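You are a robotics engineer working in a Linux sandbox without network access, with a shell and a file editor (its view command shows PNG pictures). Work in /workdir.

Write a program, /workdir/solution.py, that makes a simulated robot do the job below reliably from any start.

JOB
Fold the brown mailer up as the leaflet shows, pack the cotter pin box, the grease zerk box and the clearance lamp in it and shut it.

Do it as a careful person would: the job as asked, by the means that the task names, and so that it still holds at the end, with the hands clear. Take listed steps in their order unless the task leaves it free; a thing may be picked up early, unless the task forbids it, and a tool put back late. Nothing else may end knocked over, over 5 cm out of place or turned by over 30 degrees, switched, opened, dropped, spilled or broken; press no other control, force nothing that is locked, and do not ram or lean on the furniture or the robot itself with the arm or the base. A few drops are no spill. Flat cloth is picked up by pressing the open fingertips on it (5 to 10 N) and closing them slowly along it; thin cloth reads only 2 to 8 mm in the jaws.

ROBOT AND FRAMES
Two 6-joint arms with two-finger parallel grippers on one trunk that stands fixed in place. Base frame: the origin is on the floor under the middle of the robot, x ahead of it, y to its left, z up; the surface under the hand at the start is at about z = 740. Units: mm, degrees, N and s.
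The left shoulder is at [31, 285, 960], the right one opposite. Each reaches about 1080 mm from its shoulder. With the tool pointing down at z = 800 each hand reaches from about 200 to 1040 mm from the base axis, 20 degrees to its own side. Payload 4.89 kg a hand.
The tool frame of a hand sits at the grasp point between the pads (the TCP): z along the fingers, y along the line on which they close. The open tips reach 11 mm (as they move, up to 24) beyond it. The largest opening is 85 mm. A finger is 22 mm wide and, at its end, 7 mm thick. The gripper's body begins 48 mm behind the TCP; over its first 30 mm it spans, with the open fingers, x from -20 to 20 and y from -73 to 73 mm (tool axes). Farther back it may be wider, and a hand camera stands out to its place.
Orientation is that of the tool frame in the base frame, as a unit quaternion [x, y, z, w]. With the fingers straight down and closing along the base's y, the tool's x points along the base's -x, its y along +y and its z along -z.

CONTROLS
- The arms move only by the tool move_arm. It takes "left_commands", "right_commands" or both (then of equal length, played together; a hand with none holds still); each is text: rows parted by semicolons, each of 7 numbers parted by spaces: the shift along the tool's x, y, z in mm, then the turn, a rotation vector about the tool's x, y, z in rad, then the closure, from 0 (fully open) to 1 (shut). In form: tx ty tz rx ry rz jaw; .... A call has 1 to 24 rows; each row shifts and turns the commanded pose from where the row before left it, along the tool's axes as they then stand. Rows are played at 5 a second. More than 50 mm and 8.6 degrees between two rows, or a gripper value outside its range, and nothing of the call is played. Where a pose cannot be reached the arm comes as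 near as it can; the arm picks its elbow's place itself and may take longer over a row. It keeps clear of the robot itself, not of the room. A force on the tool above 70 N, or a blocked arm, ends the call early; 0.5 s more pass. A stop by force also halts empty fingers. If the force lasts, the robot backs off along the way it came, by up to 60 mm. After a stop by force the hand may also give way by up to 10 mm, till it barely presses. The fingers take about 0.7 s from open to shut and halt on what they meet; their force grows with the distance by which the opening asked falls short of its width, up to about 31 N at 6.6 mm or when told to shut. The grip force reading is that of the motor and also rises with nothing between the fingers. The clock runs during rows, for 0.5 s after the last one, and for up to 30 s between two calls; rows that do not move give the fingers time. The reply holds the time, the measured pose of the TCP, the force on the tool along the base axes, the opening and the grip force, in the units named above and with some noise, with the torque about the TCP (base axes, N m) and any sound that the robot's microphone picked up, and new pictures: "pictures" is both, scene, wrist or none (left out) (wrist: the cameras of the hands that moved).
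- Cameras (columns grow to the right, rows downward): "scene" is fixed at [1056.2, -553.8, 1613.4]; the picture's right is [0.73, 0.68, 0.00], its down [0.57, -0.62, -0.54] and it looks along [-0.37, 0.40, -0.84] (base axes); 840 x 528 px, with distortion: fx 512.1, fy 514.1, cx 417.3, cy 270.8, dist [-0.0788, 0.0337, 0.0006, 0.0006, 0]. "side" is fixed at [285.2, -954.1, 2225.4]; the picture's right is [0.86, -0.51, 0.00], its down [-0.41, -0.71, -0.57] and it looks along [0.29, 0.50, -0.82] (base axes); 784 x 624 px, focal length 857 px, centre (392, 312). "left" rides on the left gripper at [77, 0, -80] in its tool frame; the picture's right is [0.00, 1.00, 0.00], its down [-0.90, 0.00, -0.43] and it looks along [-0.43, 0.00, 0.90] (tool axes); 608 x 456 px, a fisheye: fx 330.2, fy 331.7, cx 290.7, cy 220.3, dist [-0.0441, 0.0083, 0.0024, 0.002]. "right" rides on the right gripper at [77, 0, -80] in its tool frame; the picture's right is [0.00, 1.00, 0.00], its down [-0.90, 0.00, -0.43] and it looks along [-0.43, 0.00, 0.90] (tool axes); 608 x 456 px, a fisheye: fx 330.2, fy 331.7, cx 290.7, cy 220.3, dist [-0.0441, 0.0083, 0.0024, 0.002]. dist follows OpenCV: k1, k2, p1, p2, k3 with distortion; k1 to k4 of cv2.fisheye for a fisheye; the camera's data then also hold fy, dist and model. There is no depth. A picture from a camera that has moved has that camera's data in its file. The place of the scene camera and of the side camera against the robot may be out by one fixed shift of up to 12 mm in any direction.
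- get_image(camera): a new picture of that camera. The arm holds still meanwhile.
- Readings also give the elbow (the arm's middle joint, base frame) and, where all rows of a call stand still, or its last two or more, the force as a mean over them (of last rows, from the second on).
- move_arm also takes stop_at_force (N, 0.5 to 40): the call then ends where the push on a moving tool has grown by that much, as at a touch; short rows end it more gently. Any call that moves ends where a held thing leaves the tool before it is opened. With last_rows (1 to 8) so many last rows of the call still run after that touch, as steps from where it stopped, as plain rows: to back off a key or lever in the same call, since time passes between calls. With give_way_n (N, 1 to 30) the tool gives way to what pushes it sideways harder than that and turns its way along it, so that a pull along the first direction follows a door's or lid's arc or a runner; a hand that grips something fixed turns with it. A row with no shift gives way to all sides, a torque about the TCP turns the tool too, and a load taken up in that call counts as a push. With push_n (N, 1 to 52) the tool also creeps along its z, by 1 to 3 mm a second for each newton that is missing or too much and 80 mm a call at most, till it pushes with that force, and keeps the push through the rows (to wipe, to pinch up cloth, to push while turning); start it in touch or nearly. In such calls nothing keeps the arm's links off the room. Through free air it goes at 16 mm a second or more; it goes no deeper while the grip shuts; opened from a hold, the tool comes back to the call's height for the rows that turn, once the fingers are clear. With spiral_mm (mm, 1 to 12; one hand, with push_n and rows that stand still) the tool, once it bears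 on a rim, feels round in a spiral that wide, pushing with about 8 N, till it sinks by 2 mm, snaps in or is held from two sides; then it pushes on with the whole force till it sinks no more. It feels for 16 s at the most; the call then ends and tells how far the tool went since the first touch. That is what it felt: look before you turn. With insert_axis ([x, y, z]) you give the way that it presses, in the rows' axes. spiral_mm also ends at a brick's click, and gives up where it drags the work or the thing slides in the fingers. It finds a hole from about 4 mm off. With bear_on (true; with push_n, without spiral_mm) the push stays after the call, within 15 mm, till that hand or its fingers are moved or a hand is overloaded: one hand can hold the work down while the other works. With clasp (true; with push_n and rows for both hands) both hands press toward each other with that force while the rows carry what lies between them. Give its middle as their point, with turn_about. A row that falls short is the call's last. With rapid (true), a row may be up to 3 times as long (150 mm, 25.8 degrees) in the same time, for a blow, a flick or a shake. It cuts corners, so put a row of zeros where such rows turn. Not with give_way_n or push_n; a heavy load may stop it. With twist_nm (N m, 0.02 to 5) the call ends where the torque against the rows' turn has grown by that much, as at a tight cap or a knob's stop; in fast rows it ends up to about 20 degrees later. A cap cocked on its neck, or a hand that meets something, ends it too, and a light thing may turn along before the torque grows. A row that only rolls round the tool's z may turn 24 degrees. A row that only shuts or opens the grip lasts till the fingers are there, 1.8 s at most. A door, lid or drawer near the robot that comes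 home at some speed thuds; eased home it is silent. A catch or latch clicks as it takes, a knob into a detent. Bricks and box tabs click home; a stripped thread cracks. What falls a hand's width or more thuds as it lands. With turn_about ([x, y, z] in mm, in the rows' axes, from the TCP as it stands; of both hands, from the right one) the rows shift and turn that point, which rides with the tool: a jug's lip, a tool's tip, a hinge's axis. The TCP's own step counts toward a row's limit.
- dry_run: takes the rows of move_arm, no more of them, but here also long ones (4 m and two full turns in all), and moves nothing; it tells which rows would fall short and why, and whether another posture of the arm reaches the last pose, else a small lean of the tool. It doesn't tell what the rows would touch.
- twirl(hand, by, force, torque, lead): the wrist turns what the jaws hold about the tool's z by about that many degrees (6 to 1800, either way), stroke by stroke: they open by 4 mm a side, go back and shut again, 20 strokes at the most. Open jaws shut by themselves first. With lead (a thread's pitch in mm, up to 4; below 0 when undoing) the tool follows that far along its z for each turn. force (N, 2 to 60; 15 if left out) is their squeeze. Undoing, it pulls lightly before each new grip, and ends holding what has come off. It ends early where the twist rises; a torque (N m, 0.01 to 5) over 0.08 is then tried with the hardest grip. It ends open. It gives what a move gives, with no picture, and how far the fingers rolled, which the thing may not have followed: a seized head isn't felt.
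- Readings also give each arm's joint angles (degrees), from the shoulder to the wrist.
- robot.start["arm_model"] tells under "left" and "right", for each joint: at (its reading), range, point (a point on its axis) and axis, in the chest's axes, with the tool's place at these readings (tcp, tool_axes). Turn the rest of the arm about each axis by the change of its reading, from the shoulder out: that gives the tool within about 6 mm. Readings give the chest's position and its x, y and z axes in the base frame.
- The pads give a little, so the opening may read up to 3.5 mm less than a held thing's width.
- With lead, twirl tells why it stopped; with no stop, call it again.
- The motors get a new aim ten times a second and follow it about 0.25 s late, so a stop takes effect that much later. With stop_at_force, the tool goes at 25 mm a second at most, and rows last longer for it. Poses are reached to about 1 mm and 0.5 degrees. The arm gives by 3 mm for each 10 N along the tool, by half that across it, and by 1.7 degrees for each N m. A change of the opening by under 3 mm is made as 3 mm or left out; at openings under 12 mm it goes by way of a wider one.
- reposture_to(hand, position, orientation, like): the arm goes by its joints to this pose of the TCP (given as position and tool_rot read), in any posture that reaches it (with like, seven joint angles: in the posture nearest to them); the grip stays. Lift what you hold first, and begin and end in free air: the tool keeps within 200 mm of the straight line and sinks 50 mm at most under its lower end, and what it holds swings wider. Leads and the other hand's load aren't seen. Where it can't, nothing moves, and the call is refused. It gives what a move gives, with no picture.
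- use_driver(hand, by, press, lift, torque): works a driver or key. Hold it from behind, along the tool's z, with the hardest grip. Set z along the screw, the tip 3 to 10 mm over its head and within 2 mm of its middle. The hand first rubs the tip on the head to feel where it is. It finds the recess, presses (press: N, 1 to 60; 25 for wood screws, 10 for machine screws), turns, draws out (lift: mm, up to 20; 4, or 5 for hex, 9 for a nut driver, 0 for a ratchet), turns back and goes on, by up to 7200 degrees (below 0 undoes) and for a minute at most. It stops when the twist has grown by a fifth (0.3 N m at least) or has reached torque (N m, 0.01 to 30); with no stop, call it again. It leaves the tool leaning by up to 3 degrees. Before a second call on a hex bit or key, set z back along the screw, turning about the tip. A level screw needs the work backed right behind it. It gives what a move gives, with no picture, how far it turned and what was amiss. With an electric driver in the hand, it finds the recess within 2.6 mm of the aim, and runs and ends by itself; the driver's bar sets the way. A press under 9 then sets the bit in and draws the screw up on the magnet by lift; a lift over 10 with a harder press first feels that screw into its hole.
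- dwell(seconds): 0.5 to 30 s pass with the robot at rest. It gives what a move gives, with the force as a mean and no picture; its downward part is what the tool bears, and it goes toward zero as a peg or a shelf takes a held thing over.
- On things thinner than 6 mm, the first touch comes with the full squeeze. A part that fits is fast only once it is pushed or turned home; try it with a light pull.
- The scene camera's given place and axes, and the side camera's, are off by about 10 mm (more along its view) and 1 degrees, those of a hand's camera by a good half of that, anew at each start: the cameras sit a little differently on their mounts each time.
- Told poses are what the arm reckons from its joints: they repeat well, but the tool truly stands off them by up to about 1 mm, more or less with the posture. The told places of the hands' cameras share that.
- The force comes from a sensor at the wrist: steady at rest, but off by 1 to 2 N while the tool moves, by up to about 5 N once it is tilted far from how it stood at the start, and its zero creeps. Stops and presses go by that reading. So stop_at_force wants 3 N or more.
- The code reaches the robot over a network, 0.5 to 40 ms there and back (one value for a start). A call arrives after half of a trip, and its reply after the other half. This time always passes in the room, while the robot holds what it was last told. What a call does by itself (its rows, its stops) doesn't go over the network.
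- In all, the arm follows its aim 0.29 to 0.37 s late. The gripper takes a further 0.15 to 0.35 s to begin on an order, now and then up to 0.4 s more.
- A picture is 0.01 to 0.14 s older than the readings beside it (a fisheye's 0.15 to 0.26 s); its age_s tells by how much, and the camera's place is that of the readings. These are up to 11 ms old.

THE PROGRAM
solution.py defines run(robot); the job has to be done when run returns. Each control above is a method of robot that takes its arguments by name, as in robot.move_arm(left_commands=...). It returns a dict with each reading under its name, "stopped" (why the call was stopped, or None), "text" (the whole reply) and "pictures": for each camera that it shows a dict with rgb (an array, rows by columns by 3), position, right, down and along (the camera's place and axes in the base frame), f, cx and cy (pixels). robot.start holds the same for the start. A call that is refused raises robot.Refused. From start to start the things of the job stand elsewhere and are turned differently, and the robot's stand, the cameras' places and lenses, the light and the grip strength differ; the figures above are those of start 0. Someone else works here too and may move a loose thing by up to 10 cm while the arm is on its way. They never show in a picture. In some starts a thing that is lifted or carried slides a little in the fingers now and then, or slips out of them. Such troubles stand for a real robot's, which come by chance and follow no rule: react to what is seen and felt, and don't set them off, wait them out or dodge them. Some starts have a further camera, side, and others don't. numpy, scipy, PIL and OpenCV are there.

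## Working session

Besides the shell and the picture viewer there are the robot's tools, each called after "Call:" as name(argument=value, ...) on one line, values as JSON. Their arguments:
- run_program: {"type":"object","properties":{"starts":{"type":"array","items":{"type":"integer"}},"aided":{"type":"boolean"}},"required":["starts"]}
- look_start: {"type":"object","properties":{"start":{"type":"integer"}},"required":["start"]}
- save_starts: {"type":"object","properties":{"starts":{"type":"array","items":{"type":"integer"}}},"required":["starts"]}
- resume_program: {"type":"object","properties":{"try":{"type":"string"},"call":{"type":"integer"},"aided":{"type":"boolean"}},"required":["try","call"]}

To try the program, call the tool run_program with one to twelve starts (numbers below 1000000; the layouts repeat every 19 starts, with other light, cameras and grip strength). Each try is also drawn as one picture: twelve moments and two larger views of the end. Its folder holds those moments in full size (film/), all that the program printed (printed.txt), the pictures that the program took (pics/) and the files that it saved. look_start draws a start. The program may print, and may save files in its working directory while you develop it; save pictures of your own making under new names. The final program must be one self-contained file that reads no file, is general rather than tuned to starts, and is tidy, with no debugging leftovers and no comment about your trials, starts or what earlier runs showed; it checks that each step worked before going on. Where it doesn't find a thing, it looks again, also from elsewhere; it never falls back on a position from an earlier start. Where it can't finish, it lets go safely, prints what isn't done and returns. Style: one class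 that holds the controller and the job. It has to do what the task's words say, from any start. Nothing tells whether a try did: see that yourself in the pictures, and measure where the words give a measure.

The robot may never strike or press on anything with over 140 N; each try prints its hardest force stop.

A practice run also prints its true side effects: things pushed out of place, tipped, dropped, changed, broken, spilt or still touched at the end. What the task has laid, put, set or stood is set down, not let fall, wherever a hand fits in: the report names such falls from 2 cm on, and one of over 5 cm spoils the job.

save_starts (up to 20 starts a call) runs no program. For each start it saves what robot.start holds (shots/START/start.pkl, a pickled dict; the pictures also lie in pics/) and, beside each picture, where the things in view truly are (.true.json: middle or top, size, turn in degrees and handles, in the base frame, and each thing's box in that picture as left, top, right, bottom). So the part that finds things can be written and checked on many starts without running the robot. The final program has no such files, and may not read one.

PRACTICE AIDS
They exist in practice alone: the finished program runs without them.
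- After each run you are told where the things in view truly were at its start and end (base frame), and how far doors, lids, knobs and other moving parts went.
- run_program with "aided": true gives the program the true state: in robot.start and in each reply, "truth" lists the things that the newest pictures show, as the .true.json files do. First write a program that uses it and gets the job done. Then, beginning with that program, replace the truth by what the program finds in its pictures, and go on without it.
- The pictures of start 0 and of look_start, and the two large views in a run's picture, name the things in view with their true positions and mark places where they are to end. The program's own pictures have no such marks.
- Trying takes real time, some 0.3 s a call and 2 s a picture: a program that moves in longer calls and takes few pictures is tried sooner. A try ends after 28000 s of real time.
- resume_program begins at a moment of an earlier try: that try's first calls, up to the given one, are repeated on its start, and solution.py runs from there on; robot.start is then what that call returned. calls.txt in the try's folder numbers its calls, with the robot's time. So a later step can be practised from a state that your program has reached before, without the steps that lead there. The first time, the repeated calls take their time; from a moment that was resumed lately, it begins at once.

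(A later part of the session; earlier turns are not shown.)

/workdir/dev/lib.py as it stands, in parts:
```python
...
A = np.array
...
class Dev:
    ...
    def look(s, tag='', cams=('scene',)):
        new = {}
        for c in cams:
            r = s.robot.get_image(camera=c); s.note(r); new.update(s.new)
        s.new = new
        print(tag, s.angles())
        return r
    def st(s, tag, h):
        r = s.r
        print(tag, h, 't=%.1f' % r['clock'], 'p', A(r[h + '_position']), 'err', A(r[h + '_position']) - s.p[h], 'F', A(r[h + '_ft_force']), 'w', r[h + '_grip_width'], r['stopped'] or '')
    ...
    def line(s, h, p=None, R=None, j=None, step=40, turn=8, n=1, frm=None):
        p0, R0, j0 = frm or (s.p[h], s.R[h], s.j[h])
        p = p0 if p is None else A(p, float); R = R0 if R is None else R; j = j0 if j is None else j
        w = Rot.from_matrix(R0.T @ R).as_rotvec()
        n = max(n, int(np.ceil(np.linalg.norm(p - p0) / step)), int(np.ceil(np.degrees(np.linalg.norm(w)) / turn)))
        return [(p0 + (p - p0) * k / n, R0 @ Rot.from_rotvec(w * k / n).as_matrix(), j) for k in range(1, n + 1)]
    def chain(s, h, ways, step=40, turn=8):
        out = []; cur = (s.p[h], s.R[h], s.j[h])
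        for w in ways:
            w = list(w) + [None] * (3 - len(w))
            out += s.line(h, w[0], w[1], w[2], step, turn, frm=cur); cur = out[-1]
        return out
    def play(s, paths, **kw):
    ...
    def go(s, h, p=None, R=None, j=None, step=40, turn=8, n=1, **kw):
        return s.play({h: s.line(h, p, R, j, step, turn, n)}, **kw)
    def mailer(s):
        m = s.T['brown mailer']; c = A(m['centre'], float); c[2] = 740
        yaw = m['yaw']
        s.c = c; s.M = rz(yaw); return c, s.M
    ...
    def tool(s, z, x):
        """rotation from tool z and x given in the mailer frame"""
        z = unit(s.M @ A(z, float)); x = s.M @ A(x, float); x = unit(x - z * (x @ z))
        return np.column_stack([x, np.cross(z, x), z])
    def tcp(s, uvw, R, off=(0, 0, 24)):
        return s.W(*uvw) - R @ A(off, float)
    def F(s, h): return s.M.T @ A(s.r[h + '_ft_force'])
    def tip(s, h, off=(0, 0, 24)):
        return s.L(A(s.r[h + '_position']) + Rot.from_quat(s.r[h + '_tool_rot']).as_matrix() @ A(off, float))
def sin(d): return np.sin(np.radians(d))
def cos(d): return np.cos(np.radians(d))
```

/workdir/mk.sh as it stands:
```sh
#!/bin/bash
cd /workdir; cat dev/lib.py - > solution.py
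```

Call:
run_program(starts=[12], aided=true)

```text
start 12: the program ran to its end; ended at 25 s after 20 calls; force stops 0; side effects: order box is still touched; picture: runs/004_start12/film.png
truly, at the start (base frame, mm): brown mailer middle [646.0, -113.0, 741.0], turned -104.0 degrees; cotter pin box middle [819.0, 194.0, 748.0], turned 29.0 degrees; brown mailer inside top [650.0, -114.0, 743.0], turned -104.0 degrees; grease zerk box middle [777.0, 350.0, 748.0], turned -176.0 degrees; clearance lamp middle [792.0, -350.0, 748.0], turned -95.0 degrees; brown mailer right inner wall middle [596.0, -321.0, 741.0], turned to 0.0 degrees (shut 90.0, open 0.0); brown mailer right wall top middle [605.0, -283.0, 741.0], turned to 0.0 degrees (shut 90.0, open 0.0); brown mailer right front ear middle [529.0, -208.0, 741.0], turned to -0.0 degrees (shut 90.0, open 0.0); brown mailer right outer wall middle [614.0, -244.0, 741.0], turned to -0.0 degrees (shut 90.0, open 0.0); brown mailer right back ear middle [707.0, -251.0, 741.0], turned to 0.0 degrees (shut 90.0, open 0.0); brown mailer front wall middle [556.0, -91.0, 741.0], turned to -0.0 degrees (shut 90.0, open 0.0); brown mailer back wall middle [737.0, -135.0, 741.0], turned to -0.0 degrees (shut 90.0, open 0.0); brown mailer right lid wing middle [798.0, -267.0, 741.0], turned to 0.0 degrees (shut 90.0, open 0.0); brown mailer left inner wall middle [697.0, 95.0, 741.0], turned to 0.0 degrees (shut 90.0, open 0.0); brown mailer lid middle [825.0, -157.0, 741.0], turned to -0.0 degrees (shut 90.0, open 0.0); brown mailer left front ear middle [585.0, 25.0, 741.0], turned to -0.0 degrees (shut 90.0, open 0.0)
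truly, at the end (base frame, mm): brown mailer middle [647.0, -113.0, 741.0], turned -103.0 degrees; cotter pin box middle [819.0, 194.0, 748.0], turned 29.0 degrees; brown mailer inside top [651.0, -114.0, 743.0], turned -103.0 degrees; grease zerk box middle [777.0, 350.0, 748.0], turned -176.0 degrees; clearance lamp middle [792.0, -350.0, 748.0], turned -95.0 degrees; brown mailer left outer wall middle [678.0, 18.0, 741.0], turned to 0.0 degrees (shut 90.0, open 0.0); brown mailer front wall middle [557.0, -92.0, 742.0], turned to 1.0 degrees (shut 90.0, open 0.0); brown mailer left back ear middle [764.0, -18.0, 742.0], turned to 0.0 degrees (shut 90.0, open 0.0); brown mailer left wall top middle [688.0, 57.0, 742.0], turned to -0.0 degrees (shut 90.0, open 0.0); brown mailer right front ear middle [530.0, -209.0, 742.0], turned to 0.0 degrees (shut 90.0, open 0.0); brown mailer left front ear middle [586.0, 25.0, 742.0], turned to 0.0 degrees (shut 90.0, open 0.0); brown mailer back wall middle [738.0, -135.0, 741.0], turned to 0.0 degrees (shut 90.0, open 0.0); brown mailer left inner wall middle [697.0, 95.0, 742.0], turned to -0.0 degrees (shut 90.0, open 0.0); brown mailer right outer wall middle [616.0, -245.0, 742.0], turned to 0.0 degrees (shut 90.0, open 0.0); brown mailer left lid wing middle [853.0, -45.0, 742.0], turned to 0.0 degrees (shut 90.0, open 0.0); brown mailer right wall top middle [607.0, -284.0, 742.0], turned to 0.0 degrees (shut 90.0, open 0.0)
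truly, parts that move: brown mailer right inner wall turns from 90 (shut) to 0 (open) degrees: 0 at the start, 0 to 0 on the way, 0 at the end; brown mailer right wall top turns from 90 (shut) to 0 (open) degrees: 0 at the start, 0 to 0 on the way, 0 at the end; brown mailer right front ear turns from 90 (shut) to 0 (open) degrees: -0 at the start, -0 to -0 on the way, 0 at the end; brown mailer right outer wall turns from 90 (shut) to 0 (open) degrees: -0 at the start, -0 to -0 on the way, 0 at the end; brown mailer right back ear turns from 90 (shut) to 0 (open) degrees: 0 at the start, 0 to 0 on the way, 0 at the end; brown mailer front wall turns from 90 (shut) to 0 (open) degrees: -0 at the start, -0 to 2.2 on the way, 1 at the end; brown mailer back wall turns from 90 (shut) to 0 (open) degrees: -0 at the start, -0 to -0 on the way, 0 at the end; brown mailer right lid wing turns from 90 (shut) to 0 (open) degrees: 0 at the start, 0 to 0 on the way, 0 at the end
touch left t=6.3 p [675.4 -38.  766.2] err [0. 0. 0.] F [-0.1  0.1  0.8] w 0.0 stopped in row 9 (left hand): the force on the tool changed by as much as was asked; the commanded pose now lies on the row's line, as far along as the tool got
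hold left t=8.2 p [675.3 -37.5 764.8] err [0. 0. 0.] F [-6.9  2.4 24.8] w 0.0 
: [[1.0, 0.0, 0.0007], [0.0, 1.0, -0.0001], [-0.0007, 0.0001, 1.0]]
table right t=11.3 p [ 492.8 -121.4  763.9] err [0. 0. 0.] F [ 0.2 -0.3  0.2] w 0.0 stopped in row 7 (right hand): the force on the tool changed by as much as was asked; the commanded pose now lies on the row's line, as far along as the tool got
[  45.2 -135.7   -0.1] [-0.6 -6.5 24.6]
edge [  44.7 -128.8   -0. ] [-0.1 -1.5 -0.2] [-0.5 -6.2 24.6]
[  45.  -128.2   -0. ] [ 0.4 -4.6  1.4] [-0.6 -5.1 24.3]
4 [  45.6 -127.7    2.9] [-0.1 -2.3 -1.1] [-0.4 -4.6 24.2] F=2 B=0 lfe=0 rfe=0 lbe=0 lo=0 lt=-0 li=-0 ro=0 LID=-0 lw=0 | [647.0, -113.0, 741.0] yaw -103.0 tilt 0
8 [  45.  -126.1    8.3] [-0.2 -0.1 -0.8] [-0.1 -4.8 24.3] F=1 B=0 lfe=0 rfe=0 lbe=0 lo=0 lt=-0 li=-0 ro=0 LID=-0 lw=0 | [647.0, -113.0, 741.0] yaw -103.0 tilt 0
15 [  45.2 -124.6   16.2] [-0.5 -0.1 -1. ] [-0.4 -4.4 24.1] F=1 B=0 lfe=0 rfe=0 lbe=0 lo=0 lt=-0 li=-0 ro=0 LID=-0 lw=0 | [647.0, -113.0, 741.0] yaw -103.0 tilt 0
30 [  45.3 -117.2   33.4] [-0.  -0.2 -0.6] [-0.6 -4.7 23.8] F=1 B=0 lfe=0 rfe=0 lbe=0 lo=0 lt=-0 li=-0 ro=0 LID=-0 lw=0 | [647.0, -113.0, 741.0] yaw -103.0 tilt 0
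45 [  45.4 -106.9   48.5] [ 0.  -0.1 -1. ] [-0.6 -4.7 24.4] F=1 B=0 lfe=0 rfe=0 lbe=0 lo=0 lt=-0 li=-0 ro=0 rt=0 lw=0 | [647.0, -113.0, 741.0] yaw -103.0 tilt 0
```

```bash
cd /workdir; ./mk.sh <<'E'
def run(robot):
    d = Dev(robot); d.mailer()
    RL = d.tool([0,-sin(20),-cos(20)],[0,-1,0]); oL=(0,0,11)
    RR = d.tool([0,0,-1],[0,-1,0]); o=(-11,0,24); U=40
    d.play({'left': d.line('left', d.tcp((0,40,60),RL,oL), RL, 0.), 'right': d.line('right', d.tcp((U,-140,60),RR,o), RR, 1.)})
    d.go('left', d.tcp((0,40,15),RL,oL)); d.go('left', d.tcp((0,40,-5),RL,oL), step=2, stop_at_force=4); d.st('touch','left')
    d.go('left', n=6, push_n=30, bear_on=True, insert_axis=list(RL.T@A([0,0,-1.]))); d.st('hold','left')
    d.go('right', d.tcp((U,-134,10),RR,o)); d.go('right', d.tcp((U,-134,-8),RR,o), step=2, stop_at_force=3); print(d.tip('right',o), d.F('left'))
    z0 = d.tip('right',o)[2]
    d.go('right', d.tcp((U,-134,z0+0.5),RR,o), n=2)
    d.go('right', d.tcp((U,-120,z0+0.5),RR,o), step=1, stop_at_force=3); d.go('right', n=2)
    v0 = d.tip('right',o)[1]; print('edge', d.tip('right',o), d.F('right'), d.F('left'))
    L = -56.5 - v0
    def arc(a, r): return d.tcp((U,-56.5-r*cos(a),max(z0+0.5, r*sin(a)-1)),RR,o)
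    d.go('right', arc(0,L-2.5), n=3); print(d.tip('right',o), d.F('right'), d.F('left'))
    a0=0
    for a in (2,4,6,8,15,30,45):
        d.play({'right': [(arc(x,L-2.5),RR,1.) for x in np.linspace(a0,a,5)[1:]]}); a0=a
        d.look('%d %s %s %s'%(a,d.tip('right',o), d.F('right'), d.F('left')))
E
```

```text
(no output)
```

Call:
run_program(starts=[12], aided=true)

```text
start 12: the program ran to its end; ended at 29 s after 24 calls; force stops 0; side effects: order box is still touched; picture: runs/005_start12/film.png
truly, at the start (base frame, mm): brown mailer middle [646.0, -113.0, 741.0], turned -104.0 degrees; cotter pin box middle [819.0, 194.0, 748.0], turned 29.0 degrees; brown mailer inside top [650.0, -114.0, 743.0], turned -104.0 degrees; grease zerk box middle [777.0, 350.0, 748.0], turned -176.0 degrees; clearance lamp middle [792.0, -350.0, 748.0], turned -95.0 degrees; brown mailer right inner wall middle [596.0, -321.0, 741.0], turned to 0.0 degrees (shut 90.0, open 0.0); brown mailer right wall top middle [605.0, -283.0, 741.0], turned to 0.0 degrees (shut 90.0, open 0.0); brown mailer right front ear middle [529.0, -208.0, 741.0], turned to -0.0 degrees (shut 90.0, open 0.0); brown mailer right outer wall middle [614.0, -244.0, 741.0], turned to -0.0 degrees (shut 90.0, open 0.0); brown mailer right back ear middle [707.0, -251.0, 741.0], turned to 0.0 degrees (shut 90.0, open 0.0); brown mailer front wall middle [556.0, -91.0, 741.0], turned to -0.0 degrees (shut 90.0, open 0.0); brown mailer back wall middle [737.0, -135.0, 741.0], turned to -0.0 degrees (shut 90.0, open 0.0); brown mailer right lid wing middle [798.0, -267.0, 741.0], turned to 0.0 degrees (shut 90.0, open 0.0); brown mailer left inner wall middle [697.0, 95.0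, 741.0], turned to 0.0 degrees (shut 90.0, open 0.0); brown mailer lid middle [825.0, -157.0, 741.0], turned to -0.0 degrees (shut 90.0, open 0.0); brown mailer left front ear middle [585.0, 25.0, 741.0], turned to -0.0 degrees (shut 90.0, open 0.0)
truly, at the end (base frame, mm): brown mailer middle [650.0, -114.0, 741.0], turned -103.0 degrees; cotter pin box middle [819.0, 194.0, 748.0], turned 29.0 degrees; brown mailer inside top [654.0, -115.0, 743.0], turned -103.0 degrees; grease zerk box middle [777.0, 350.0, 748.0], turned -176.0 degrees; clearance lamp middle [792.0, -350.0, 748.0], turned -95.0 degrees; brown mailer back wall middle [741.0, -136.0, 741.0], turned to -0.0 degrees (shut 90.0, open 0.0); brown mailer front wall middle [560.0, -93.0, 744.0], turned to 4.1 degrees (shut 90.0, open 0.0); brown mailer right front ear middle [533.0, -210.0, 744.0], turned to -0.1 degrees (shut 90.0, open 0.0); brown mailer right back ear middle [712.0, -252.0, 742.0], turned to 0.0 degrees (shut 90.0, open 0.0); brown mailer left back ear middle [767.0, -18.0, 742.0], turned to 0.0 degrees (shut 90.0, open 0.0); brown mailer lid middle [830.0, -157.0, 742.0], turned to 0.1 degrees (shut 90.0, open 0.0); brown mailer right outer wall middle [619.0, -246.0, 742.0], turned to 0.4 degrees (shut 90.0, open 0.0); brown mailer left outer wall middle [681.0, 17.0, 742.0], turned to 0.3 degrees (shut 90.0, open 0.0); brown mailer left front ear middle [588.0, 24.0, 744.0], turned to -0.1 degrees (shut 90.0, open 0.0); brown mailer right wall top middle [610.0, -285.0, 742.0], turned to -0.0 degrees (shut 90.0, open 0.0); brown mailer right lid wing middle [803.0, -268.0, 742.0], turned to 0.0 degrees (shut 90.0, open 0.0)
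truly, parts that move: brown mailer right inner wall turns from 90 (shut) to 0 (open) degrees: 0 at the start, 0 to 0 on the way, 0 at the end; brown mailer right wall top turns from 90 (shut) to 0 (open) degrees: 0 at the start, 0 to 0 on the way, -0 at the end; brown mailer right front ear turns from 90 (shut) to 0 (open) degrees: -0 at the start, -0.1 to -0 on the way, -0.1 at the end; brown mailer right outer wall turns from 90 (shut) to 0 (open) degrees: -0 at the start, -0 to 1 on the way, 0.4 at the end; brown mailer right back ear turns from 90 (shut) to 0 (open) degrees: 0 at the start, 0 to 0 on the way, 0 at the end; brown mailer front wall turns from 90 (shut) to 0 (open) degrees: -0 at the start, -0 to 12.1 on the way, 4.1 at the end; brown mailer back wall turns from 90 (shut) to 0 (open) degrees: -0 at the start, -0 to 5 on the way, -0 at the end; brown mailer right lid wing turns from 90 (shut) to 0 (open) degrees: 0 at the start, 0 to 0 on the way, 0 at the end
touch left t=6.3 p [ 688.7 -123.9  756.9] err [0. 0. 0.] F [ 0.   0.6 -0.4] w 85.1 stopped in row 7 (left hand): the force on the tool changed by as much as was asked; the commanded pose now lies on the row's line, as far along as the tool got
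hold left t=8.2 p [ 688.5 -124.3  755.9] err [0. 0. 0.] F [-8.5  7.1 29.1] w 85.7 
[  40.5 -133.5   -0.2] [ -4.  -10.2  29.2]
edge [  40.3 -128.2    0.5] [ 0.1 -0.6 -0.3] [-2.6 -8.1 28.5]
[  39.9 -128.    -0.1] [ 0.2 -5.2  0.2] [-2.9 -6.8 28.2]
2 [  40.  -127.8    0.8] [-0.3 -3.8 -0.7] [-1.1 -7.2 30.5] F=1 B=0 lfe=0 rfe=0 lbe=0 rbe=0 lo=0 ro=0 rt=-0 LID=-0 rw=0 | [647.0, -114.0, 742.0] yaw -103.0 tilt 0
4 [  39.9 -127.8    3.3] [-0.5 -3.1 -1.8] [-1.  -7.2 30.2] F=3 B=0 lfe=0 rfe=0 lbe=0 rbe=0 lo=0 ro=0 rt=-0 LID=-0 rw=0 | [647.0, -114.0, 742.0] yaw -103.0 tilt 0
6 [  40.1 -127.4    5.2] [ 0.4 -5.4 -1.8] [-1.1 -6.  29.7] F=4 B=0 lfe=0 rfe=0 lbe=0 rbe=0 lo=0 ro=0 rt=-0 LID=-0 rw=0 | [647.0, -114.0, 742.0] yaw -103.0 tilt 0
8 [  39.7 -127.     7.6] [ 1.3 -4.8 -2.1] [-0.9 -5.7 30.2] F=4 B=0 lfe=0 rfe=0 lbe=0 rbe=0 lo=0 ro=0 rt=-0 LID=-0 rw=0 | [647.0, -114.0, 742.0] yaw -103.0 tilt 1
15 [  39.7 -126.2   15.9] [ 0.3 -5.6 -1.8] [-0.8 -4.6 29.8] F=6 B=2 lfe=0 rfe=0 lbe=0 rbe=0 lo=0 ro=0 rt=-0 LID=-0 rw=0 | [648.0, -114.0, 744.0] yaw -103.0 tilt 3
30 [  40.1 -121.8   31.9] [  2.1 -12.8  -0.1] [-0.6 -0.8 29.1] F=12 B=5 lfe=0 rfe=0 lbe=0 rbe=0 lo=1 ro=1 rt=-0 LID=0 rw=0 | [649.0, -114.0, 746.0] yaw -103.0 tilt 5
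45 [  39.6 -105.8   48. ] [-0.2 -0.4 -1. ] [-2.7 -1.1 29.3] F=4 B=-0 lfe=-0 rfe=-0 lbe=0 rbe=0 lo=0 ro=0 rt=-0 LID=0 rw=0 | [650.0, -114.0, 741.0] yaw -103.0 tilt 0
```

```bash
cd /workdir; ./mk.sh <<'E'
def run(robot):
    d = Dev(robot); d.mailer()
    RL = d.tool([0,-sin(35),-cos(35)],[0,-1,0]); oL=(-11,0,11)
    RR = d.tool([0,0,-1],[0,-1,0]); o=(-11,0,24); U=35
    d.play({'left': d.line('left', d.tcp((0,5,60),RL,oL), RL, 0.), 'right': d.line('right', d.tcp((U,-140,60),RR,o), RR, 1.)})
    d.go('left', d.tcp((0,5,15),RL,oL)); d.go('left', d.tcp((0,5,-5),RL,oL), step=2, stop_at_force=4); d.st('touch','left')
    d.go('left', n=6, push_n=30, bear_on=True, insert_axis=list(RL.T@A([0,0,-1.]))); d.st('hold','left')
    d.go('right', d.tcp((U,-134,10),RR,o)); d.go('right', d.tcp((U,-134,-8),RR,o), step=2, stop_at_force=3); print(d.tip('right',o), d.F('left'))
    z0 = d.tip('right',o)[2]
    d.go('right', d.tcp((U,-134,z0+0.5),RR,o), n=2)
    d.go('right', d.tcp((U,-120,z0+0.5),RR,o), step=1, stop_at_force=3); d.go('right', n=2)
    v0 = d.tip('right',o)[1]; print('edge', d.tip('right',o), d.F('right'), d.F('left'))
    L = -56.5 - v0
    def arc(a, r): return d.tcp((U,-56.5-r*cos(a),max(z0+0.5, r*sin(a)-1)),RR,o)
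    d.go('right', arc(0,L-2), n=3); print(d.tip('right',o), d.F('right'), d.F('left'))
    a0=0
    def rad(a): return np.interp(a,[0,20,60,90],[L-2,L-2,L-4,L-12])
    for a in (8,15,30,45,60,90,60,105,80,120,90):
        d.play({'right': [(arc(x,rad(x)),RR,1.) for x in np.linspace(a0,a,7)[1:]]+[(arc(a,rad(a)),RR,1.)]*3}); a0=a
        d.look('%d %s %s %s %s'%(a,d.tip('right',o), d.F('right'), d.F('left'), d.r['stopped']))
E
```

```text
(no output)
```

Call:
run_program(starts=[12], aided=true)

```text
start 12: the program ran to its end; ended at 47 s after 32 calls; force stops 0; side effects: order box is still touched; picture: runs/006_start12/film.png
truly, at the start (base frame, mm): brown mailer middle [646.0, -113.0, 741.0], turned -104.0 degrees; cotter pin box middle [819.0, 194.0, 748.0], turned 29.0 degrees; brown mailer inside top [650.0, -114.0, 743.0], turned -104.0 degrees; grease zerk box middle [777.0, 350.0, 748.0], turned -176.0 degrees; clearance lamp middle [792.0, -350.0, 748.0], turned -95.0 degrees; brown mailer right inner wall middle [596.0, -321.0, 741.0], turned to 0.0 degrees (shut 90.0, open 0.0); brown mailer right wall top middle [605.0, -283.0, 741.0], turned to 0.0 degrees (shut 90.0, open 0.0); brown mailer right front ear middle [529.0, -208.0, 741.0], turned to -0.0 degrees (shut 90.0, open 0.0); brown mailer right outer wall middle [614.0, -244.0, 741.0], turned to -0.0 degrees (shut 90.0, open 0.0); brown mailer right back ear middle [707.0, -251.0, 741.0], turned to 0.0 degrees (shut 90.0, open 0.0); brown mailer front wall middle [556.0, -91.0, 741.0], turned to -0.0 degrees (shut 90.0, open 0.0); brown mailer back wall middle [737.0, -135.0, 741.0], turned to -0.0 degrees (shut 90.0, open 0.0); brown mailer right lid wing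 middle [798.0, -267.0, 741.0], turned to 0.0 degrees (shut 90.0, open 0.0); brown mailer left inner wall middle [697.0, 95.0, 741.0], turned to 0.0 degrees (shut 90.0, open 0.0); brown mailer lid middle [825.0, -157.0, 741.0], turned to -0.0 degrees (shut 90.0, open 0.0); brown mailer left front ear middle [585.0, 25.0, 741.0], turned to -0.0 degrees (shut 90.0, open 0.0)
truly, at the end (base frame, mm): brown mailer middle [648.0, -114.0, 741.0], turned -103.0 degrees; cotter pin box middle [819.0, 194.0, 748.0], turned 29.0 degrees; brown mailer inside top [651.0, -115.0, 743.0], turned -103.0 degrees; grease zerk box middle [777.0, 350.0, 748.0], turned -176.0 degrees; clearance lamp middle [792.0, -350.0, 748.0], turned -95.0 degrees; brown mailer front wall middle [557.0, -92.0, 742.0], turned to 0.3 degrees (shut 90.0, open 0.0); brown mailer back wall middle [738.0, -135.0, 741.0], turned to 0.0 degrees (shut 90.0, open 0.0); brown mailer right front ear middle [531.0, -209.0, 742.0], turned to 0.0 degrees (shut 90.0, open 0.0); brown mailer left outer wall middle [679.0, 18.0, 742.0], turned to 0.0 degrees (shut 90.0, open 0.0); brown mailer left front ear middle [586.0, 25.0, 742.0], turned to 0.0 degrees (shut 90.0, open 0.0); brown mailer left back ear middle [765.0, -18.0, 742.0], turned to 0.0 degrees (shut 90.0, open 0.0); brown mailer right outer wall middle [616.0, -245.0, 742.0], turned to 0.0 degrees (shut 90.0, open 0.0); brown mailer left wall top middle [688.0, 56.0, 742.0], turned to 0.0 degrees (shut 90.0, open 0.0); brown mailer right back ear middle [709.0, -252.0, 742.0], turned to 0.0 degrees (shut 90.0, open 0.0); brown mailer right wall top middle [607.0, -284.0, 742.0], turned to -0.0 degrees (shut 90.0, open 0.0); brown mailer lid middle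 [827.0, -156.0, 741.0], turned to -0.0 degrees (shut 90.0, open 0.0)
truly, parts that move: brown mailer right inner wall turns from 90 (shut) to 0 (open) degrees: 0 at the start, 0 to 0 on the way, 0 at the end; brown mailer right wall top turns from 90 (shut) to 0 (open) degrees: 0 at the start, 0 to 0 on the way, -0 at the end; brown mailer right front ear turns from 90 (shut) to 0 (open) degrees: -0 at the start, -0 to -0 on the way, 0 at the end; brown mailer right outer wall turns from 90 (shut) to 0 (open) degrees: -0 at the start, -0 to -0 on the way, 0 at the end; brown mailer right back ear turns from 90 (shut) to 0 (open) degrees: 0 at the start, 0 to 0 on the way, 0 at the end; brown mailer front wall turns from 90 (shut) to 0 (open) degrees: -0 at the start, -0 to 5.3 on the way, 0.3 at the end; brown mailer back wall turns from 90 (shut) to 0 (open) degrees: -0 at the start, -0 to -0 on the way, 0 at the end; brown mailer right lid wing turns from 90 (shut) to 0 (open) degrees: 0 at the start, 0 to 0 on the way, 0 at the end
touch left t=7.3 p [646.4 -99.5 760.5] err [-1.8 14.1 10.2] F [ 0.3  1.2 -1.5] w 85.1 
hold left t=9.2 p [646.3 -99.4 757.2] err [0. 0. 0.] F [-7.6  6.2 28.5] w 85.7 
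[  34.9 -134.3    0.1] [-4.1 -8.5 28.3]
edge [  34.7 -128.9   -0.1] [-0.5 -0.3  0.1] [-3.8 -8.4 28.7]
[  35.3 -128.     0. ] [ 0.6 -6.2  2.1] [-3.5 -7.6 30.2]
8 [  35.2 -127.2    6.9] [ 0.2 -5.7 -1.9] [-2.5 -6.4 30.1] None F=5 B=0 lfe=0 rfe=0 lbe=0 rbe=0 lo=0 lt=0 ro=0 rt=-0 LID=-0 | [647.0, -114.0, 741.0] yaw -103.0 tilt 0
15 [  35.5 -123.6   15.9] [-0.2 -0.3 -0.5] [-2.6 -6.4 30.2] None F=0 B=0 lfe=0 rfe=0 lbe=0 rbe=0 lo=0 lt=0 ro=0 rt=-0 LID=-0 | [647.0, -114.0, 741.0] yaw -103.0 tilt 0
30 [  35.6 -116.1   32.9] [ 0.1 -0.5 -0.4] [-2.1 -6.3 30.2] None F=0 B=0 lfe=0 rfe=0 lbe=0 rbe=0 lo=0 lt=0 ro=0 rt=-0 LID=-0 | [647.0, -114.0, 741.0] yaw -103.0 tilt 0
45 [  35.4 -104.7   46.6] [-0.  -0.2 -0.5] [-2.4 -6.  30.2] None F=0 B=0 lfe=0 rfe=0 lbe=0 rbe=0 lo=0 lt=0 ro=0 rt=-0 LID=-0 | [647.0, -114.0, 741.0] yaw -103.0 tilt 0
60 [ 35.5 -89.9  57.4] [-0.2 -0.8 -0.4] [-2.1 -6.  30.1] None F=0 B=0 lfe=0 rfe=0 lbe=0 rbe=0 lo=0 lt=0 ro=0 rt=-0 LID=-0 | [647.0, -114.0, 741.0] yaw -103.0 tilt 0
90 [ 35.  -55.4  58. ] [ 0.  -0.6 -0.5] [-2.  -6.2 30.3] None F=0 B=0 lfe=0 rfe=0 lbe=0 rbe=0 lo=0 lt=0 ro=0 rt=-0 LID=-0 | [648.0, -114.0, 741.0] yaw -103.0 tilt 0
60 [ 34.9 -89.2  57.3] [ 0.3  0.5 -0.5] [-1.9 -6.1 30.3] None F=0 B=0 lfe=0 rfe=0 lbe=0 rbe=0 lo=0 lt=0 ro=0 rt=-0 LID=-0 | [648.0, -114.0, 741.0] yaw -103.0 tilt 0
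105 [ 35.3 -39.9  56.7] [-0.3 -0.5 -0.5] [-2.  -5.7 30. ] None F=0 B=0 lfe=0 rfe=0 lbe=0 rbe=0 lo=0 lt=0 ro=0 rt=-0 LID=-0 | [648.0, -114.0, 741.0] yaw -103.0 tilt 0
80 [ 34.9 -66.7  60.3] [-0.4  0.3 -0.2] [-2.2 -6.2 30. ] None F=0 B=0 lfe=0 rfe=0 lbe=0 rbe=0 lo=0 lt=0 ro=0 rt=-0 LID=-0 | [648.0, -114.0, 741.0] yaw -103.0 tilt 0
120 [ 33.5 -26.6  51.9] [-1.6 -8.   3.7] [ 2.8  8.3 31.7] None F=0 B=0 lfe=0 rfe=0 lbe=0 rbe=0 lo=0 lt=0 ro=0 rt=-0 LID=-0 | [648.0, -114.0, 741.0] yaw -103.0 tilt 0
90 [ 35.  -55.2  58.7] [ 0.4  0.6 -0.4] [-2.9 -5.4 29.9] None F=0 B=0 lfe=0 rfe=0 lbe=0 rbe=0 lo=0 lt=0 ro=0 rt=-0 LID=-0 | [648.0, -114.0, 741.0] yaw -103.0 tilt 0
```

```bash
cd /workdir; ./mk.sh <<'E'
def run(robot):
    d = Dev(robot); d.mailer()
    RL = d.tool([sin(25),0,-cos(25)],[-1,0,0]); oL=(-11,0,11)
    RL = d.tool([sin(30),0,-cos(30)],[-1,0,0]); oL=(11,0,11)
    RR = d.tool([-sin(0),0,-cos(0)],[0,-1,0]); o=(-11,0,24); U=-25
    H=(-50,5)
    d.play({'left': d.line('left', d.tcp((*H,40),RL,oL), RL, 0.), 'right': d.line('right', d.tcp((60,-140,60),RR,o), RR, 1.)})
    d.go('left', d.tcp((*H,10),RL,oL)); d.go('left', d.tcp((*H,-5),RL,oL), step=2, stop_at_force=4); d.st('touch','left')
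    d.go('left', n=6, push_n=35, bear_on=True, insert_axis=list(RL.T@A([0,0,-1.]))); d.st('hold','left')
    d.go('right', d.tcp((U,-134,10),RR,o)); d.st('above','right'); d.go('right', d.tcp((U,-134,-8),RR,o), step=2, stop_at_force=3); print(d.tip('right',o), d.F('left'))
    z0 = d.tip('right',o)[2]
    d.go('right', d.tcp((U,-134,z0+0.4),RR,o), n=2)
    ax=list(RR.T@d.M@A([0,1.,0]))
    d.go('right', n=5, push_n=9, insert_axis=ax); print('edge', d.tip('right',o), d.F('right'), d.F('left'))
    for k in range(3):
        d.go('right', d.p['right']+[0,0,8], step=2, push_n=9, insert_axis=ax)
        d.look('%d %s %s %s %s'%(k,d.tip('right',o), d.F('right'), d.F('left'), d.r['stopped']))
    U=60
    d.play({'right': d.chain('right',[(d.tcp((-25,-138,22),RR,o),),(d.tcp((U,-138,3),RR,o),)])})
    d.look('released')
    def arc(a): 
        return d.tcp((U,-56.5-73*cos(a),max(3,73*sin(a)-12)),RR,o) if a<=90 else d.tcp((U,-56.5-61*cos(a),61*sin(a)),RR,o)
    a0=10
    for a in (30,10,60,30,90,60,105,80,120,90):
        d.play({'right': [(arc(x),RR,1.) for x in np.linspace(a0,a,7)[1:]]+[(arc(a),RR,1.)]*3}); a0=a
        d.look('%d %s %s %s %s'%(a,d.tip('right',o), d.F('right'), d.F('left'), d.r['stopped']))
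E
```

```text
(no output)
```

Call:
run_program(starts=[12], aided=true)

```text
start 12: the program ran to its end; ended at 48 s after 36 calls; force stops 0; side effects: order box is still touched; picture: runs/007_start12/film.png
truly, at the start (base frame, mm): brown mailer middle [646.0, -113.0, 741.0], turned -104.0 degrees; cotter pin box middle [819.0, 194.0, 748.0], turned 29.0 degrees; brown mailer inside top [650.0, -114.0, 743.0], turned -104.0 degrees; grease zerk box middle [777.0, 350.0, 748.0], turned -176.0 degrees; clearance lamp middle [792.0, -350.0, 748.0], turned -95.0 degrees; brown mailer right inner wall middle [596.0, -321.0, 741.0], turned to 0.0 degrees (shut 90.0, open 0.0); brown mailer right wall top middle [605.0, -283.0, 741.0], turned to 0.0 degrees (shut 90.0, open 0.0); brown mailer right front ear middle [529.0, -208.0, 741.0], turned to -0.0 degrees (shut 90.0, open 0.0); brown mailer right outer wall middle [614.0, -244.0, 741.0], turned to -0.0 degrees (shut 90.0, open 0.0); brown mailer right back ear middle [707.0, -251.0, 741.0], turned to 0.0 degrees (shut 90.0, open 0.0); brown mailer front wall middle [556.0, -91.0, 741.0], turned to -0.0 degrees (shut 90.0, open 0.0); brown mailer back wall middle [737.0, -135.0, 741.0], turned to -0.0 degrees (shut 90.0, open 0.0); brown mailer right lid wing middle [798.0, -267.0, 741.0], turned to 0.0 degrees (shut 90.0, open 0.0); brown mailer left inner wall middle [697.0, 95.0, 741.0], turned to 0.0 degrees (shut 90.0, open 0.0); brown mailer lid middle [825.0, -157.0, 741.0], turned to -0.0 degrees (shut 90.0, open 0.0); brown mailer left front ear middle [585.0, 25.0, 741.0], turned to -0.0 degrees (shut 90.0, open 0.0)
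truly, at the end (base frame, mm): brown mailer middle [647.0, -113.0, 741.0], turned -104.0 degrees; cotter pin box middle [819.0, 194.0, 748.0], turned 29.0 degrees; brown mailer inside top [651.0, -114.0, 743.0], turned -104.0 degrees; grease zerk box middle [777.0, 350.0, 748.0], turned -176.0 degrees; clearance lamp middle [792.0, -350.0, 748.0], turned -95.0 degrees; brown mailer left outer wall middle [679.0, 18.0, 742.0], turned to 0.0 degrees (shut 90.0, open 0.0); brown mailer back wall middle [738.0, -135.0, 741.0], turned to 0.0 degrees (shut 90.0, open 0.0); brown mailer front wall middle [557.0, -92.0, 742.0], turned to 0.0 degrees (shut 90.0, open 0.0); brown mailer right front ear middle [530.0, -209.0, 742.0], turned to 0.0 degrees (shut 90.0, open 0.0); brown mailer left back ear middle [765.0, -18.0, 742.0], turned to 0.0 degrees (shut 90.0, open 0.0); brown mailer left front ear middle [587.0, 25.0, 742.0], turned to 0.0 degrees (shut 90.0, open 0.0); brown mailer left wall top middle [688.0, 57.0, 742.0], turned to -0.0 degrees (shut 90.0, open 0.0); brown mailer right outer wall middle [616.0, -244.0, 742.0], turned to 0.0 degrees (shut 90.0, open 0.0); brown mailer right wall top middle [606.0, -283.0, 742.0], turned to -0.0 degrees (shut 90.0, open 0.0); brown mailer left inner wall middle [698.0, 95.0, 742.0], turned to -0.0 degrees (shut 90.0, open 0.0); brown mailer lid middle [827.0, -156.0, 742.0], turned to -0.0 degrees (shut 90.0, open 0.0)
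truly, parts that move: brown mailer right inner wall turns from 90 (shut) to 0 (open) degrees: 0 at the start, 0 to 0 on the way, 0 at the end; brown mailer right wall top turns from 90 (shut) to 0 (open) degrees: 0 at the start, 0 to 0 on the way, -0 at the end; brown mailer right front ear turns from 90 (shut) to 0 (open) degrees: -0 at the start, -0 to -0 on the way, 0 at the end; brown mailer right outer wall turns from 90 (shut) to 0 (open) degrees: -0 at the start, -0 to -0 on the way, 0 at the end; brown mailer right back ear turns from 90 (shut) to 0 (open) degrees: 0 at the start, 0 to 0 on the way, 0 at the end; brown mailer front wall turns from 90 (shut) to 0 (open) degrees: -0 at the start, -0 to 5 on the way, 0 at the end; brown mailer back wall turns from 90 (shut) to 0 (open) degrees: -0 at the start, -0 to -0 on the way, 0 at the end; brown mailer right lid wing turns from 90 (shut) to 0 (open) degrees: 0 at the start, 0 to 0 on the way, 0 at the end
] F [-9.5  2.7 34.1] w 85.7 
above right t=10.4 p [511.1 -54.2 773.4] err [-0.3 -0.5 -0.6] F [ 0.1 -0.1  0. ] w 0.0 
[ -24.1 -133.6   -0.1] [-0.1 -8.8 33.7]
edge [ -24.7 -128.5   -0.1] [ 0.  -8.4  2.1] [ 0.9 -5.7 35.1]
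0 [ -24.7 -128.     6.4] [-1.2 -7.7 -1.7] [ 0.7 -5.  34.9] None F=5 B=0 lfe=0 rfe=0 lbe=0 rbe=0 lo=0 lt=-0 li=-0 ro=0 LID=-0 | [647.0, -113.0, 741.0] yaw -104.0 tilt 0
1 [ -25.  -123.3   16.3] [ 0.2 -0.4 -0.3] [ 0.6 -5.7 36. ] None F=0 B=0 lfe=0 rfe=0 lbe=0 rbe=0 lo=0 lt=-0 li=-0 ro=0 LID=-0 | [647.0, -113.0, 741.0] yaw -104.0 tilt 0
2 [ -25.3 -113.3   24.1] [-0.  -0.3 -0.7] [ 0.9 -5.4 35.4] None F=0 B=0 lfe=0 rfe=0 lbe=0 rbe=0 lo=0 lt=-0 li=-0 ro=0 LID=-0 | [647.0, -113.0, 741.0] yaw -104.0 tilt 0
released F=0 B=0 lfe=0 rfe=0 lbe=0 rbe=0 lo=0 lt=-0 li=-0 ro=0 LID=-0 | [647.0, -113.0, 741.0] yaw -104.0 tilt 0
30 [  59.8 -120.6   23.8] [-0.5 -0.2 -0.7] [ 0.6 -5.  35.2] None F=0 B=0 lfe=0 rfe=0 lbe=0 lo=0 lt=-0 li=-0 ro=0 rt=0 LID=-0 | [647.0, -113.0, 741.0] yaw -104.0 tilt 0
10 [  59.4 -128.8    3. ] [-0.1  0.1  0.5] [ 0.7 -4.7 35.1] None F=0 B=0 lfe=0 rfe=0 lbe=0 lo=0 lt=-0 li=-0 ro=0 rt=0 LID=-0 | [647.0, -113.0, 741.0] yaw -104.0 tilt 0
60 [ 59.6 -93.5  51.3] [-0.  -0.4 -0.6] [ 0.9 -4.7 35.2] None F=0 B=0 lfe=0 rfe=0 lbe=0 lo=0 lt=-0 li=-0 ro=0 rt=-0 LID=-0 | [647.0, -113.0, 741.0] yaw -104.0 tilt 0
30 [  59.7 -120.3   24.3] [0.1 0.2 0.1] [ 1.2 -4.8 35.3] None F=0 B=0 lfe=0 rfe=0 lbe=0 lo=0 lt=-0 li=-0 ro=0 rt=-0 LID=-0 | [647.0, -113.0, 741.0] yaw -104.0 tilt 0
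90 [ 59.4 -57.3  60.9] [ 0.1 -0.5 -0.4] [ 1.1 -4.9 34.9] None F=0 B=0 lfe=0 rfe=0 lbe=0 lo=0 lt=-0 li=-0 ro=0 rt=-0 LID=-0 | [647.0, -113.0, 741.0] yaw -104.0 tilt 0
60 [ 59.6 -93.4  51.3] [-0.1  0.3 -0.1] [ 0.8 -4.3 34.7] None F=0 B=0 lfe=0 rfe=0 lbe=0 lo=0 lt=-0 li=-0 ro=0 rt=-0 LID=-0 | [647.0, -113.0, 741.0] yaw -104.0 tilt 0
105 [ 60.  -41.5  59. ] [ 0.1 -0.4 -0.1] [ 0.8 -4.  35. ] None F=0 B=0 lfe=0 rfe=0 lbe=0 rbe=0 lo=0 lt=-0 li=-0 ro=0 rt=-0 | [647.0, -113.0, 741.0] yaw -104.0 tilt 0
80 [ 59.1 -69.8  60.2] [-0.3  0.5 -0.6] [ 0.9 -4.1 35. ] None F=0 B=0 lfe=0 rfe=0 lbe=0 lo=0 lt=-0 li=-0 ro=0 rt=-0 LID=-0 | [647.0, -113.0, 741.0] yaw -104.0 tilt 0
120 [ 59.5 -26.7  53.4] [ 0.1 -0.5  0. ] [ 0.9 -4.2 34.9] None F=0 B=0 lfe=0 rfe=0 lbe=0 rbe=0 lo=0 lt=-0 li=-0 ro=0 rt=-0 | [647.0, -113.0, 741.0] yaw -104.0 tilt 0
90 [ 59.9 -57.2  61.2] [ 0.3  0.6 -0.5] [ 0.8 -4.1 34.7] None F=0 B=0 lfe=0 rfe=0 lbe=0 lo=0 lt=-0 li=-0 ro=0 rt=-0 LID=-0 | [647.0, -113.0, 741.0] yaw -104.0 tilt 0
```

```bash
cd /workdir; cat >> dev/lib.py <<'E'
def ztip(w): return np.sqrt(57.5**2-(w/2-5.7)**2)-33.2
E
./mk.sh <<'E'
def run(robot):
    d = Dev(robot); d.mailer()
    RL = d.tool([sin(30),0,-cos(30)],[-1,0,0]); oL=(11,0,11)
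    H=(-50,5); U=20
    d.go('left', d.tcp((*H,40),RL,oL), RL, 0.)
    d.go('left', d.tcp((*H,10),RL,oL)); d.go('left', d.tcp((*H,-5),RL,oL), step=2, stop_at_force=4)
    d.go('left', n=6, push_n=40, bear_on=True, insert_axis=list(RL.T@A([0,0,-1.])))
    cases=[]
    # x = +u (camera to the right): y = z cross x = -v  -> rear finger at +y
    cases.append(('xside lean-back20', d.tool([0,-sin(15),-cos(15)],[0,-1,0]), (-11,0,24), 0))
    cases.append(('yback 0', d.tool([0,0,-1],[1,0,0]), (0,-7,24), 0))
    cases.append(('yback 20', d.tool([0,sin(20),-cos(20)],[1,0,0]), (0,-7,24), 0))
    cases.append(('pad 10', d.tool([0,sin(10),-cos(10)],[1,0,0]), (0,20,ztip(40)), 40))
    cases.append(('pad 25', d.tool([0,sin(25),-cos(25)],[1,0,0]), (0,20,ztip(40)), 40))
    for name,RR,o,w in cases[1:]+cases[:1]:
        d.go('right', d.tcp((U,-140,30),RR,o), RR, 1-w/85)
        d.go('right', d.tcp((U,-134,10),RR,o)); d.go('right', d.tcp((U,-134,-8),RR,o), step=2, stop_at_force=3); print(name, d.tip('right',o), d.F('left'))
        z0 = d.tip('right',o)[2]
        d.go('right', d.tcp((U,-134,z0+0.4),RR,o), n=2)
        ax=list(RR.T@d.M@A([0,1.,0]))
        d.go('right', n=5, push_n=8, insert_axis=ax); print('  edge', d.tip('right',o), d.F('right'), d.F('left'))
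        for k in range(2):
            d.go('right', d.p['right']+[0,0,5+k*5], step=2, push_n=8, insert_axis=ax)
            d.look('  %d %s %s %s'%(k,d.tip('right',o), d.F('right'), d.r['stopped']))
        d.go('right', d.p['right']+d.M@[0,-15,0])
        d.look('  released')
        if d.T['brown mailer front wall']['now']>2:
            R0=d.tool([0,0,-1],[1,0,0])
            d.play({'right': d.chain('right',[(d.tcp((U,-135,50),R0),R0,1.),(d.tcp((U,-115,50),R0),),(d.tcp((U,-115,2),R0),),(d.tcp((U,-115,40),R0),)])})
            d.look('  flattened')
E
```

```text
(no output)
```

Call:
run_program(starts=[12], aided=true)

```text
start 12: the program ran to its end; ended at 66 s after 59 calls; force stops 0; side effects: order box is still touched; picture: runs/008_start12/film.png
truly, at the start (base frame, mm): brown mailer middle [646.0, -113.0, 741.0], turned -104.0 degrees; cotter pin box middle [819.0, 194.0, 748.0], turned 29.0 degrees; brown mailer inside top [650.0, -114.0, 743.0], turned -104.0 degrees; grease zerk box middle [777.0, 350.0, 748.0], turned -176.0 degrees; clearance lamp middle [792.0, -350.0, 748.0], turned -95.0 degrees; brown mailer right inner wall middle [596.0, -321.0, 741.0], turned to 0.0 degrees (shut 90.0, open 0.0); brown mailer right wall top middle [605.0, -283.0, 741.0], turned to 0.0 degrees (shut 90.0, open 0.0); brown mailer right front ear middle [529.0, -208.0, 741.0], turned to -0.0 degrees (shut 90.0, open 0.0); brown mailer right outer wall middle [614.0, -244.0, 741.0], turned to -0.0 degrees (shut 90.0, open 0.0); brown mailer right back ear middle [707.0, -251.0, 741.0], turned to 0.0 degrees (shut 90.0, open 0.0); brown mailer front wall middle [556.0, -91.0, 741.0], turned to -0.0 degrees (shut 90.0, open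 0.0); brown mailer back wall middle [737.0, -135.0, 741.0], turned to -0.0 degrees (shut 90.0, open 0.0); brown mailer right lid wing middle [798.0, -267.0, 741.0], turned to 0.0 degrees (shut 90.0, open 0.0); brown mailer left inner wall middle [697.0, 95.0, 741.0], turned to 0.0 degrees (shut 90.0, open 0.0); brown mailer lid middle [825.0, -157.0, 741.0], turned to -0.0 degrees (shut 90.0, open 0.0); brown mailer left front ear middle [585.0, 25.0, 741.0], turned to -0.0 degrees (shut 90.0, open 0.0)
truly, at the end (base frame, mm): brown mailer middle [648.0, -113.0, 741.0], turned -103.0 degrees; cotter pin box middle [819.0, 194.0, 748.0], turned 29.0 degrees; brown mailer inside top [652.0, -114.0, 743.0], turned -103.0 degrees; grease zerk box middle [777.0, 350.0, 748.0], turned -176.0 degrees; clearance lamp middle [792.0, -350.0, 748.0], turned -95.0 degrees; brown mailer front wall middle [558.0, -92.0, 742.0], turned to 0.4 degrees (shut 90.0, open 0.0); brown mailer left outer wall middle [679.0, 18.0, 742.0], turned to 0.0 degrees (shut 90.0, open 0.0); brown mailer back wall middle [738.0, -135.0, 741.0], turned to 0.0 degrees (shut 90.0, open 0.0); brown mailer left back ear middle [765.0, -17.0, 742.0], turned to 0.0 degrees (shut 90.0, open 0.0); brown mailer right front ear middle [531.0, -209.0, 742.0], turned to 0.0 degrees (shut 90.0, open 0.0); brown mailer left front ear middle [586.0, 25.0, 742.0], turned to 0.0 degrees (shut 90.0, open 0.0); brown mailer left wall top middle [688.0, 57.0, 742.0], turned to -0.0 degrees (shut 90.0, open 0.0); brown mailer left inner wall middle [697.0, 95.0, 742.0], turned to -0.0 degrees (shut 90.0, open 0.0); brown mailer right outer wall middle [617.0, -245.0, 742.0], turned to 0.0 degrees (shut 90.0, open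 0.0); brown mailer lid middle [827.0, -156.0, 741.0], turned to -0.0 degrees (shut 90.0, open 0.0); brown mailer right back ear middle [709.0, -251.0, 742.0], turned to 0.0 degrees (shut 90.0, open 0.0)
truly, parts that move: brown mailer right inner wall turns from 90 (shut) to 0 (open) degrees: 0 at the start, 0 to 0 on the way, 0 at the end; brown mailer right wall top turns from 90 (shut) to 0 (open) degrees: 0 at the start, 0 to 0 on the way, 0 at the end; brown mailer right front ear turns from 90 (shut) to 0 (open) degrees: -0 at the start, -0 to -0 on the way, 0 at the end; brown mailer right outer wall turns from 90 (shut) to 0 (open) degrees: -0 at the start, -0 to -0 on the way, 0 at the end; brown mailer right back ear turns from 90 (shut) to 0 (open) degrees: 0 at the start, 0 to 0 on the way, 0 at the end; brown mailer front wall turns from 90 (shut) to 0 (open) degrees: -0 at the start, -0 to 11.1 on the way, 0.4 at the end; brown mailer back wall turns from 90 (shut) to 0 (open) degrees: -0 at the start, -0 to -0 on the way, 0 at the end; brown mailer right lid wing turns from 90 (shut) to 0 (open) degrees: 0 at the start, 0 to 0 on the way, 0 at the end
fe=0 rfe=0 lbe=0 rbe=0 lo=0 lt=0 li=-0 ro=0 LID=-0 | [647.0, -113.0, 741.0] yaw -103.0 tilt 0
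  1 [  20.3 -125.2   13.6] [ 0.9 -4.8 -2.5] None F=10 B=0 lfe=0 rfe=0 lbe=0 rbe=0 lo=0 lt=0 li=-0 ro=0 LID=-0 | [647.0, -113.0, 741.0] yaw -103.0 tilt 0
  released F=0 B=0 lfe=0 rfe=0 lbe=0 rbe=0 lo=0 lt=0 li=-0 ro=0 LID=-0 | [647.0, -113.0, 741.0] yaw -103.0 tilt 0
yback 20 [  20.  -130.9    3.9] [-0.1 -6.3 39.5]
  edge [  19.6 -125.1    4. ] [-0.5 -0.9 -1. ] [-0.  -6.1 39.2]
  0 [  20.  -118.2    9.1] [-0.9 -0.2 -1.4] None F=0 B=0 lfe=0 rfe=0 lbe=0 rbe=0 lo=0 lt=0 li=-0 ro=0 LID=-0 | [647.0, -113.0, 741.0] yaw -103.0 tilt 0
  1 [  19.8 -108.2   19.4] [-0.5 -0.6 -1.4] None F=0 B=0 lfe=0 rfe=0 lbe=0 rbe=0 lo=0 lt=0 li=-0 ro=0 LID=-0 | [647.0, -113.0, 741.0] yaw -103.0 tilt 0
  released F=0 B=0 lfe=0 rfe=0 lbe=0 rbe=0 lo=0 lt=0 li=-0 ro=0 LID=-0 | [647.0, -113.0, 741.0] yaw -103.0 tilt 0
pad 10 [  20.5 -133.4    0.9] [ 0.2 -6.  39.6]
  edge [  19.8 -126.5    1. ] [-0.9 -7.2 -0.9] [ 0.1 -5.  38.6]
  0 [  19.7 -126.4    5.1] [-0.8 -6.5 -1.4] None F=3 B=0 lfe=0 rfe=0 lbe=0 rbe=0 lo=0 lt=-0 li=-0 ro=0 LID=-0 | [647.0, -113.0, 741.0] yaw -103.0 tilt 0
  1 [  19.7 -125.2   15. ] [-1.2 -5.6 -3.2] None F=11 B=0 lfe=0 rfe=0 lbe=0 rbe=0 lo=0 lt=-0 li=-0 ro=0 LID=-0 | [647.0, -113.0, 741.0] yaw -103.0 tilt 0
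  released F=0 B=0 lfe=0 rfe=0 lbe=0 rbe=0 lo=0 lt=-0 li=-0 ro=0 LID=-0 | [647.0, -113.0, 741.0] yaw -103.0 tilt 0
pad 25 [  20.1 -131.5    2.2] [ 0.2 -5.  39. ]
  edge [  19.6 -125.4    3.7] [-0.8 -3.2  1.8] [ 0.8 -4.3 38.5]
  0 [  19.8 -122.2    7.2] [-1.3 -1.  -1.4] None F=0 B=0 lfe=0 rfe=0 lbe=0 rbe=0 lo=0 lt=-0 li=-0 ro=0 LID=-0 | [647.0, -113.0, 741.0] yaw -103.0 tilt 0
  1 [  20.5 -114.    17.4] [-0.8 -0.7 -1.9] None F=0 B=0 lfe=0 rfe=0 lbe=0 rbe=0 lo=0 lt=-0 li=-0 ro=0 LID=-0 | [648.0, -113.0, 741.0] yaw -103.0 tilt 0
  released F=0 B=0 lfe=0 rfe=0 lbe=0 rbe=0 lo=0 lt=-0 li=-0 ro=0 LID=-0 | [648.0, -113.0, 741.0] yaw -103.0 tilt 0
xside lean-back20 [  19.4 -133.5   -0. ] [ 0.4 -3.9 38.8]
  edge [  19.8 -127.8    0.5] [ 0.  -9.7  3.6] [ 0.7 -3.5 38.3]
  0 [  19.6 -127.6    3.6] [ 1.7 -7.  -0.4] None F=2 B=0 lfe=0 rfe=0 lbe=0 rbe=0 lo=0 lt=-0 li=-0 ro=0 LID=-0 | [648.0, -113.0, 741.0] yaw -103.0 tilt 0
  1 [  19.9 -115.8   15.4] [ 0.6 -0.2 -0.1] None F=0 B=0 lfe=0 rfe=0 lbe=0 rbe=0 lo=0 lt=-0 li=-0 ro=0 LID=-0 | [648.0, -113.0, 741.0] yaw -103.0 tilt 0
  released F=0 B=0 lfe=0 rfe=0 lbe=0 rbe=0 lo=0 lt=-0 li=-0 ro=0 LID=-0 | [648.0, -113.0, 741.0] yaw -103.0 tilt 0
```

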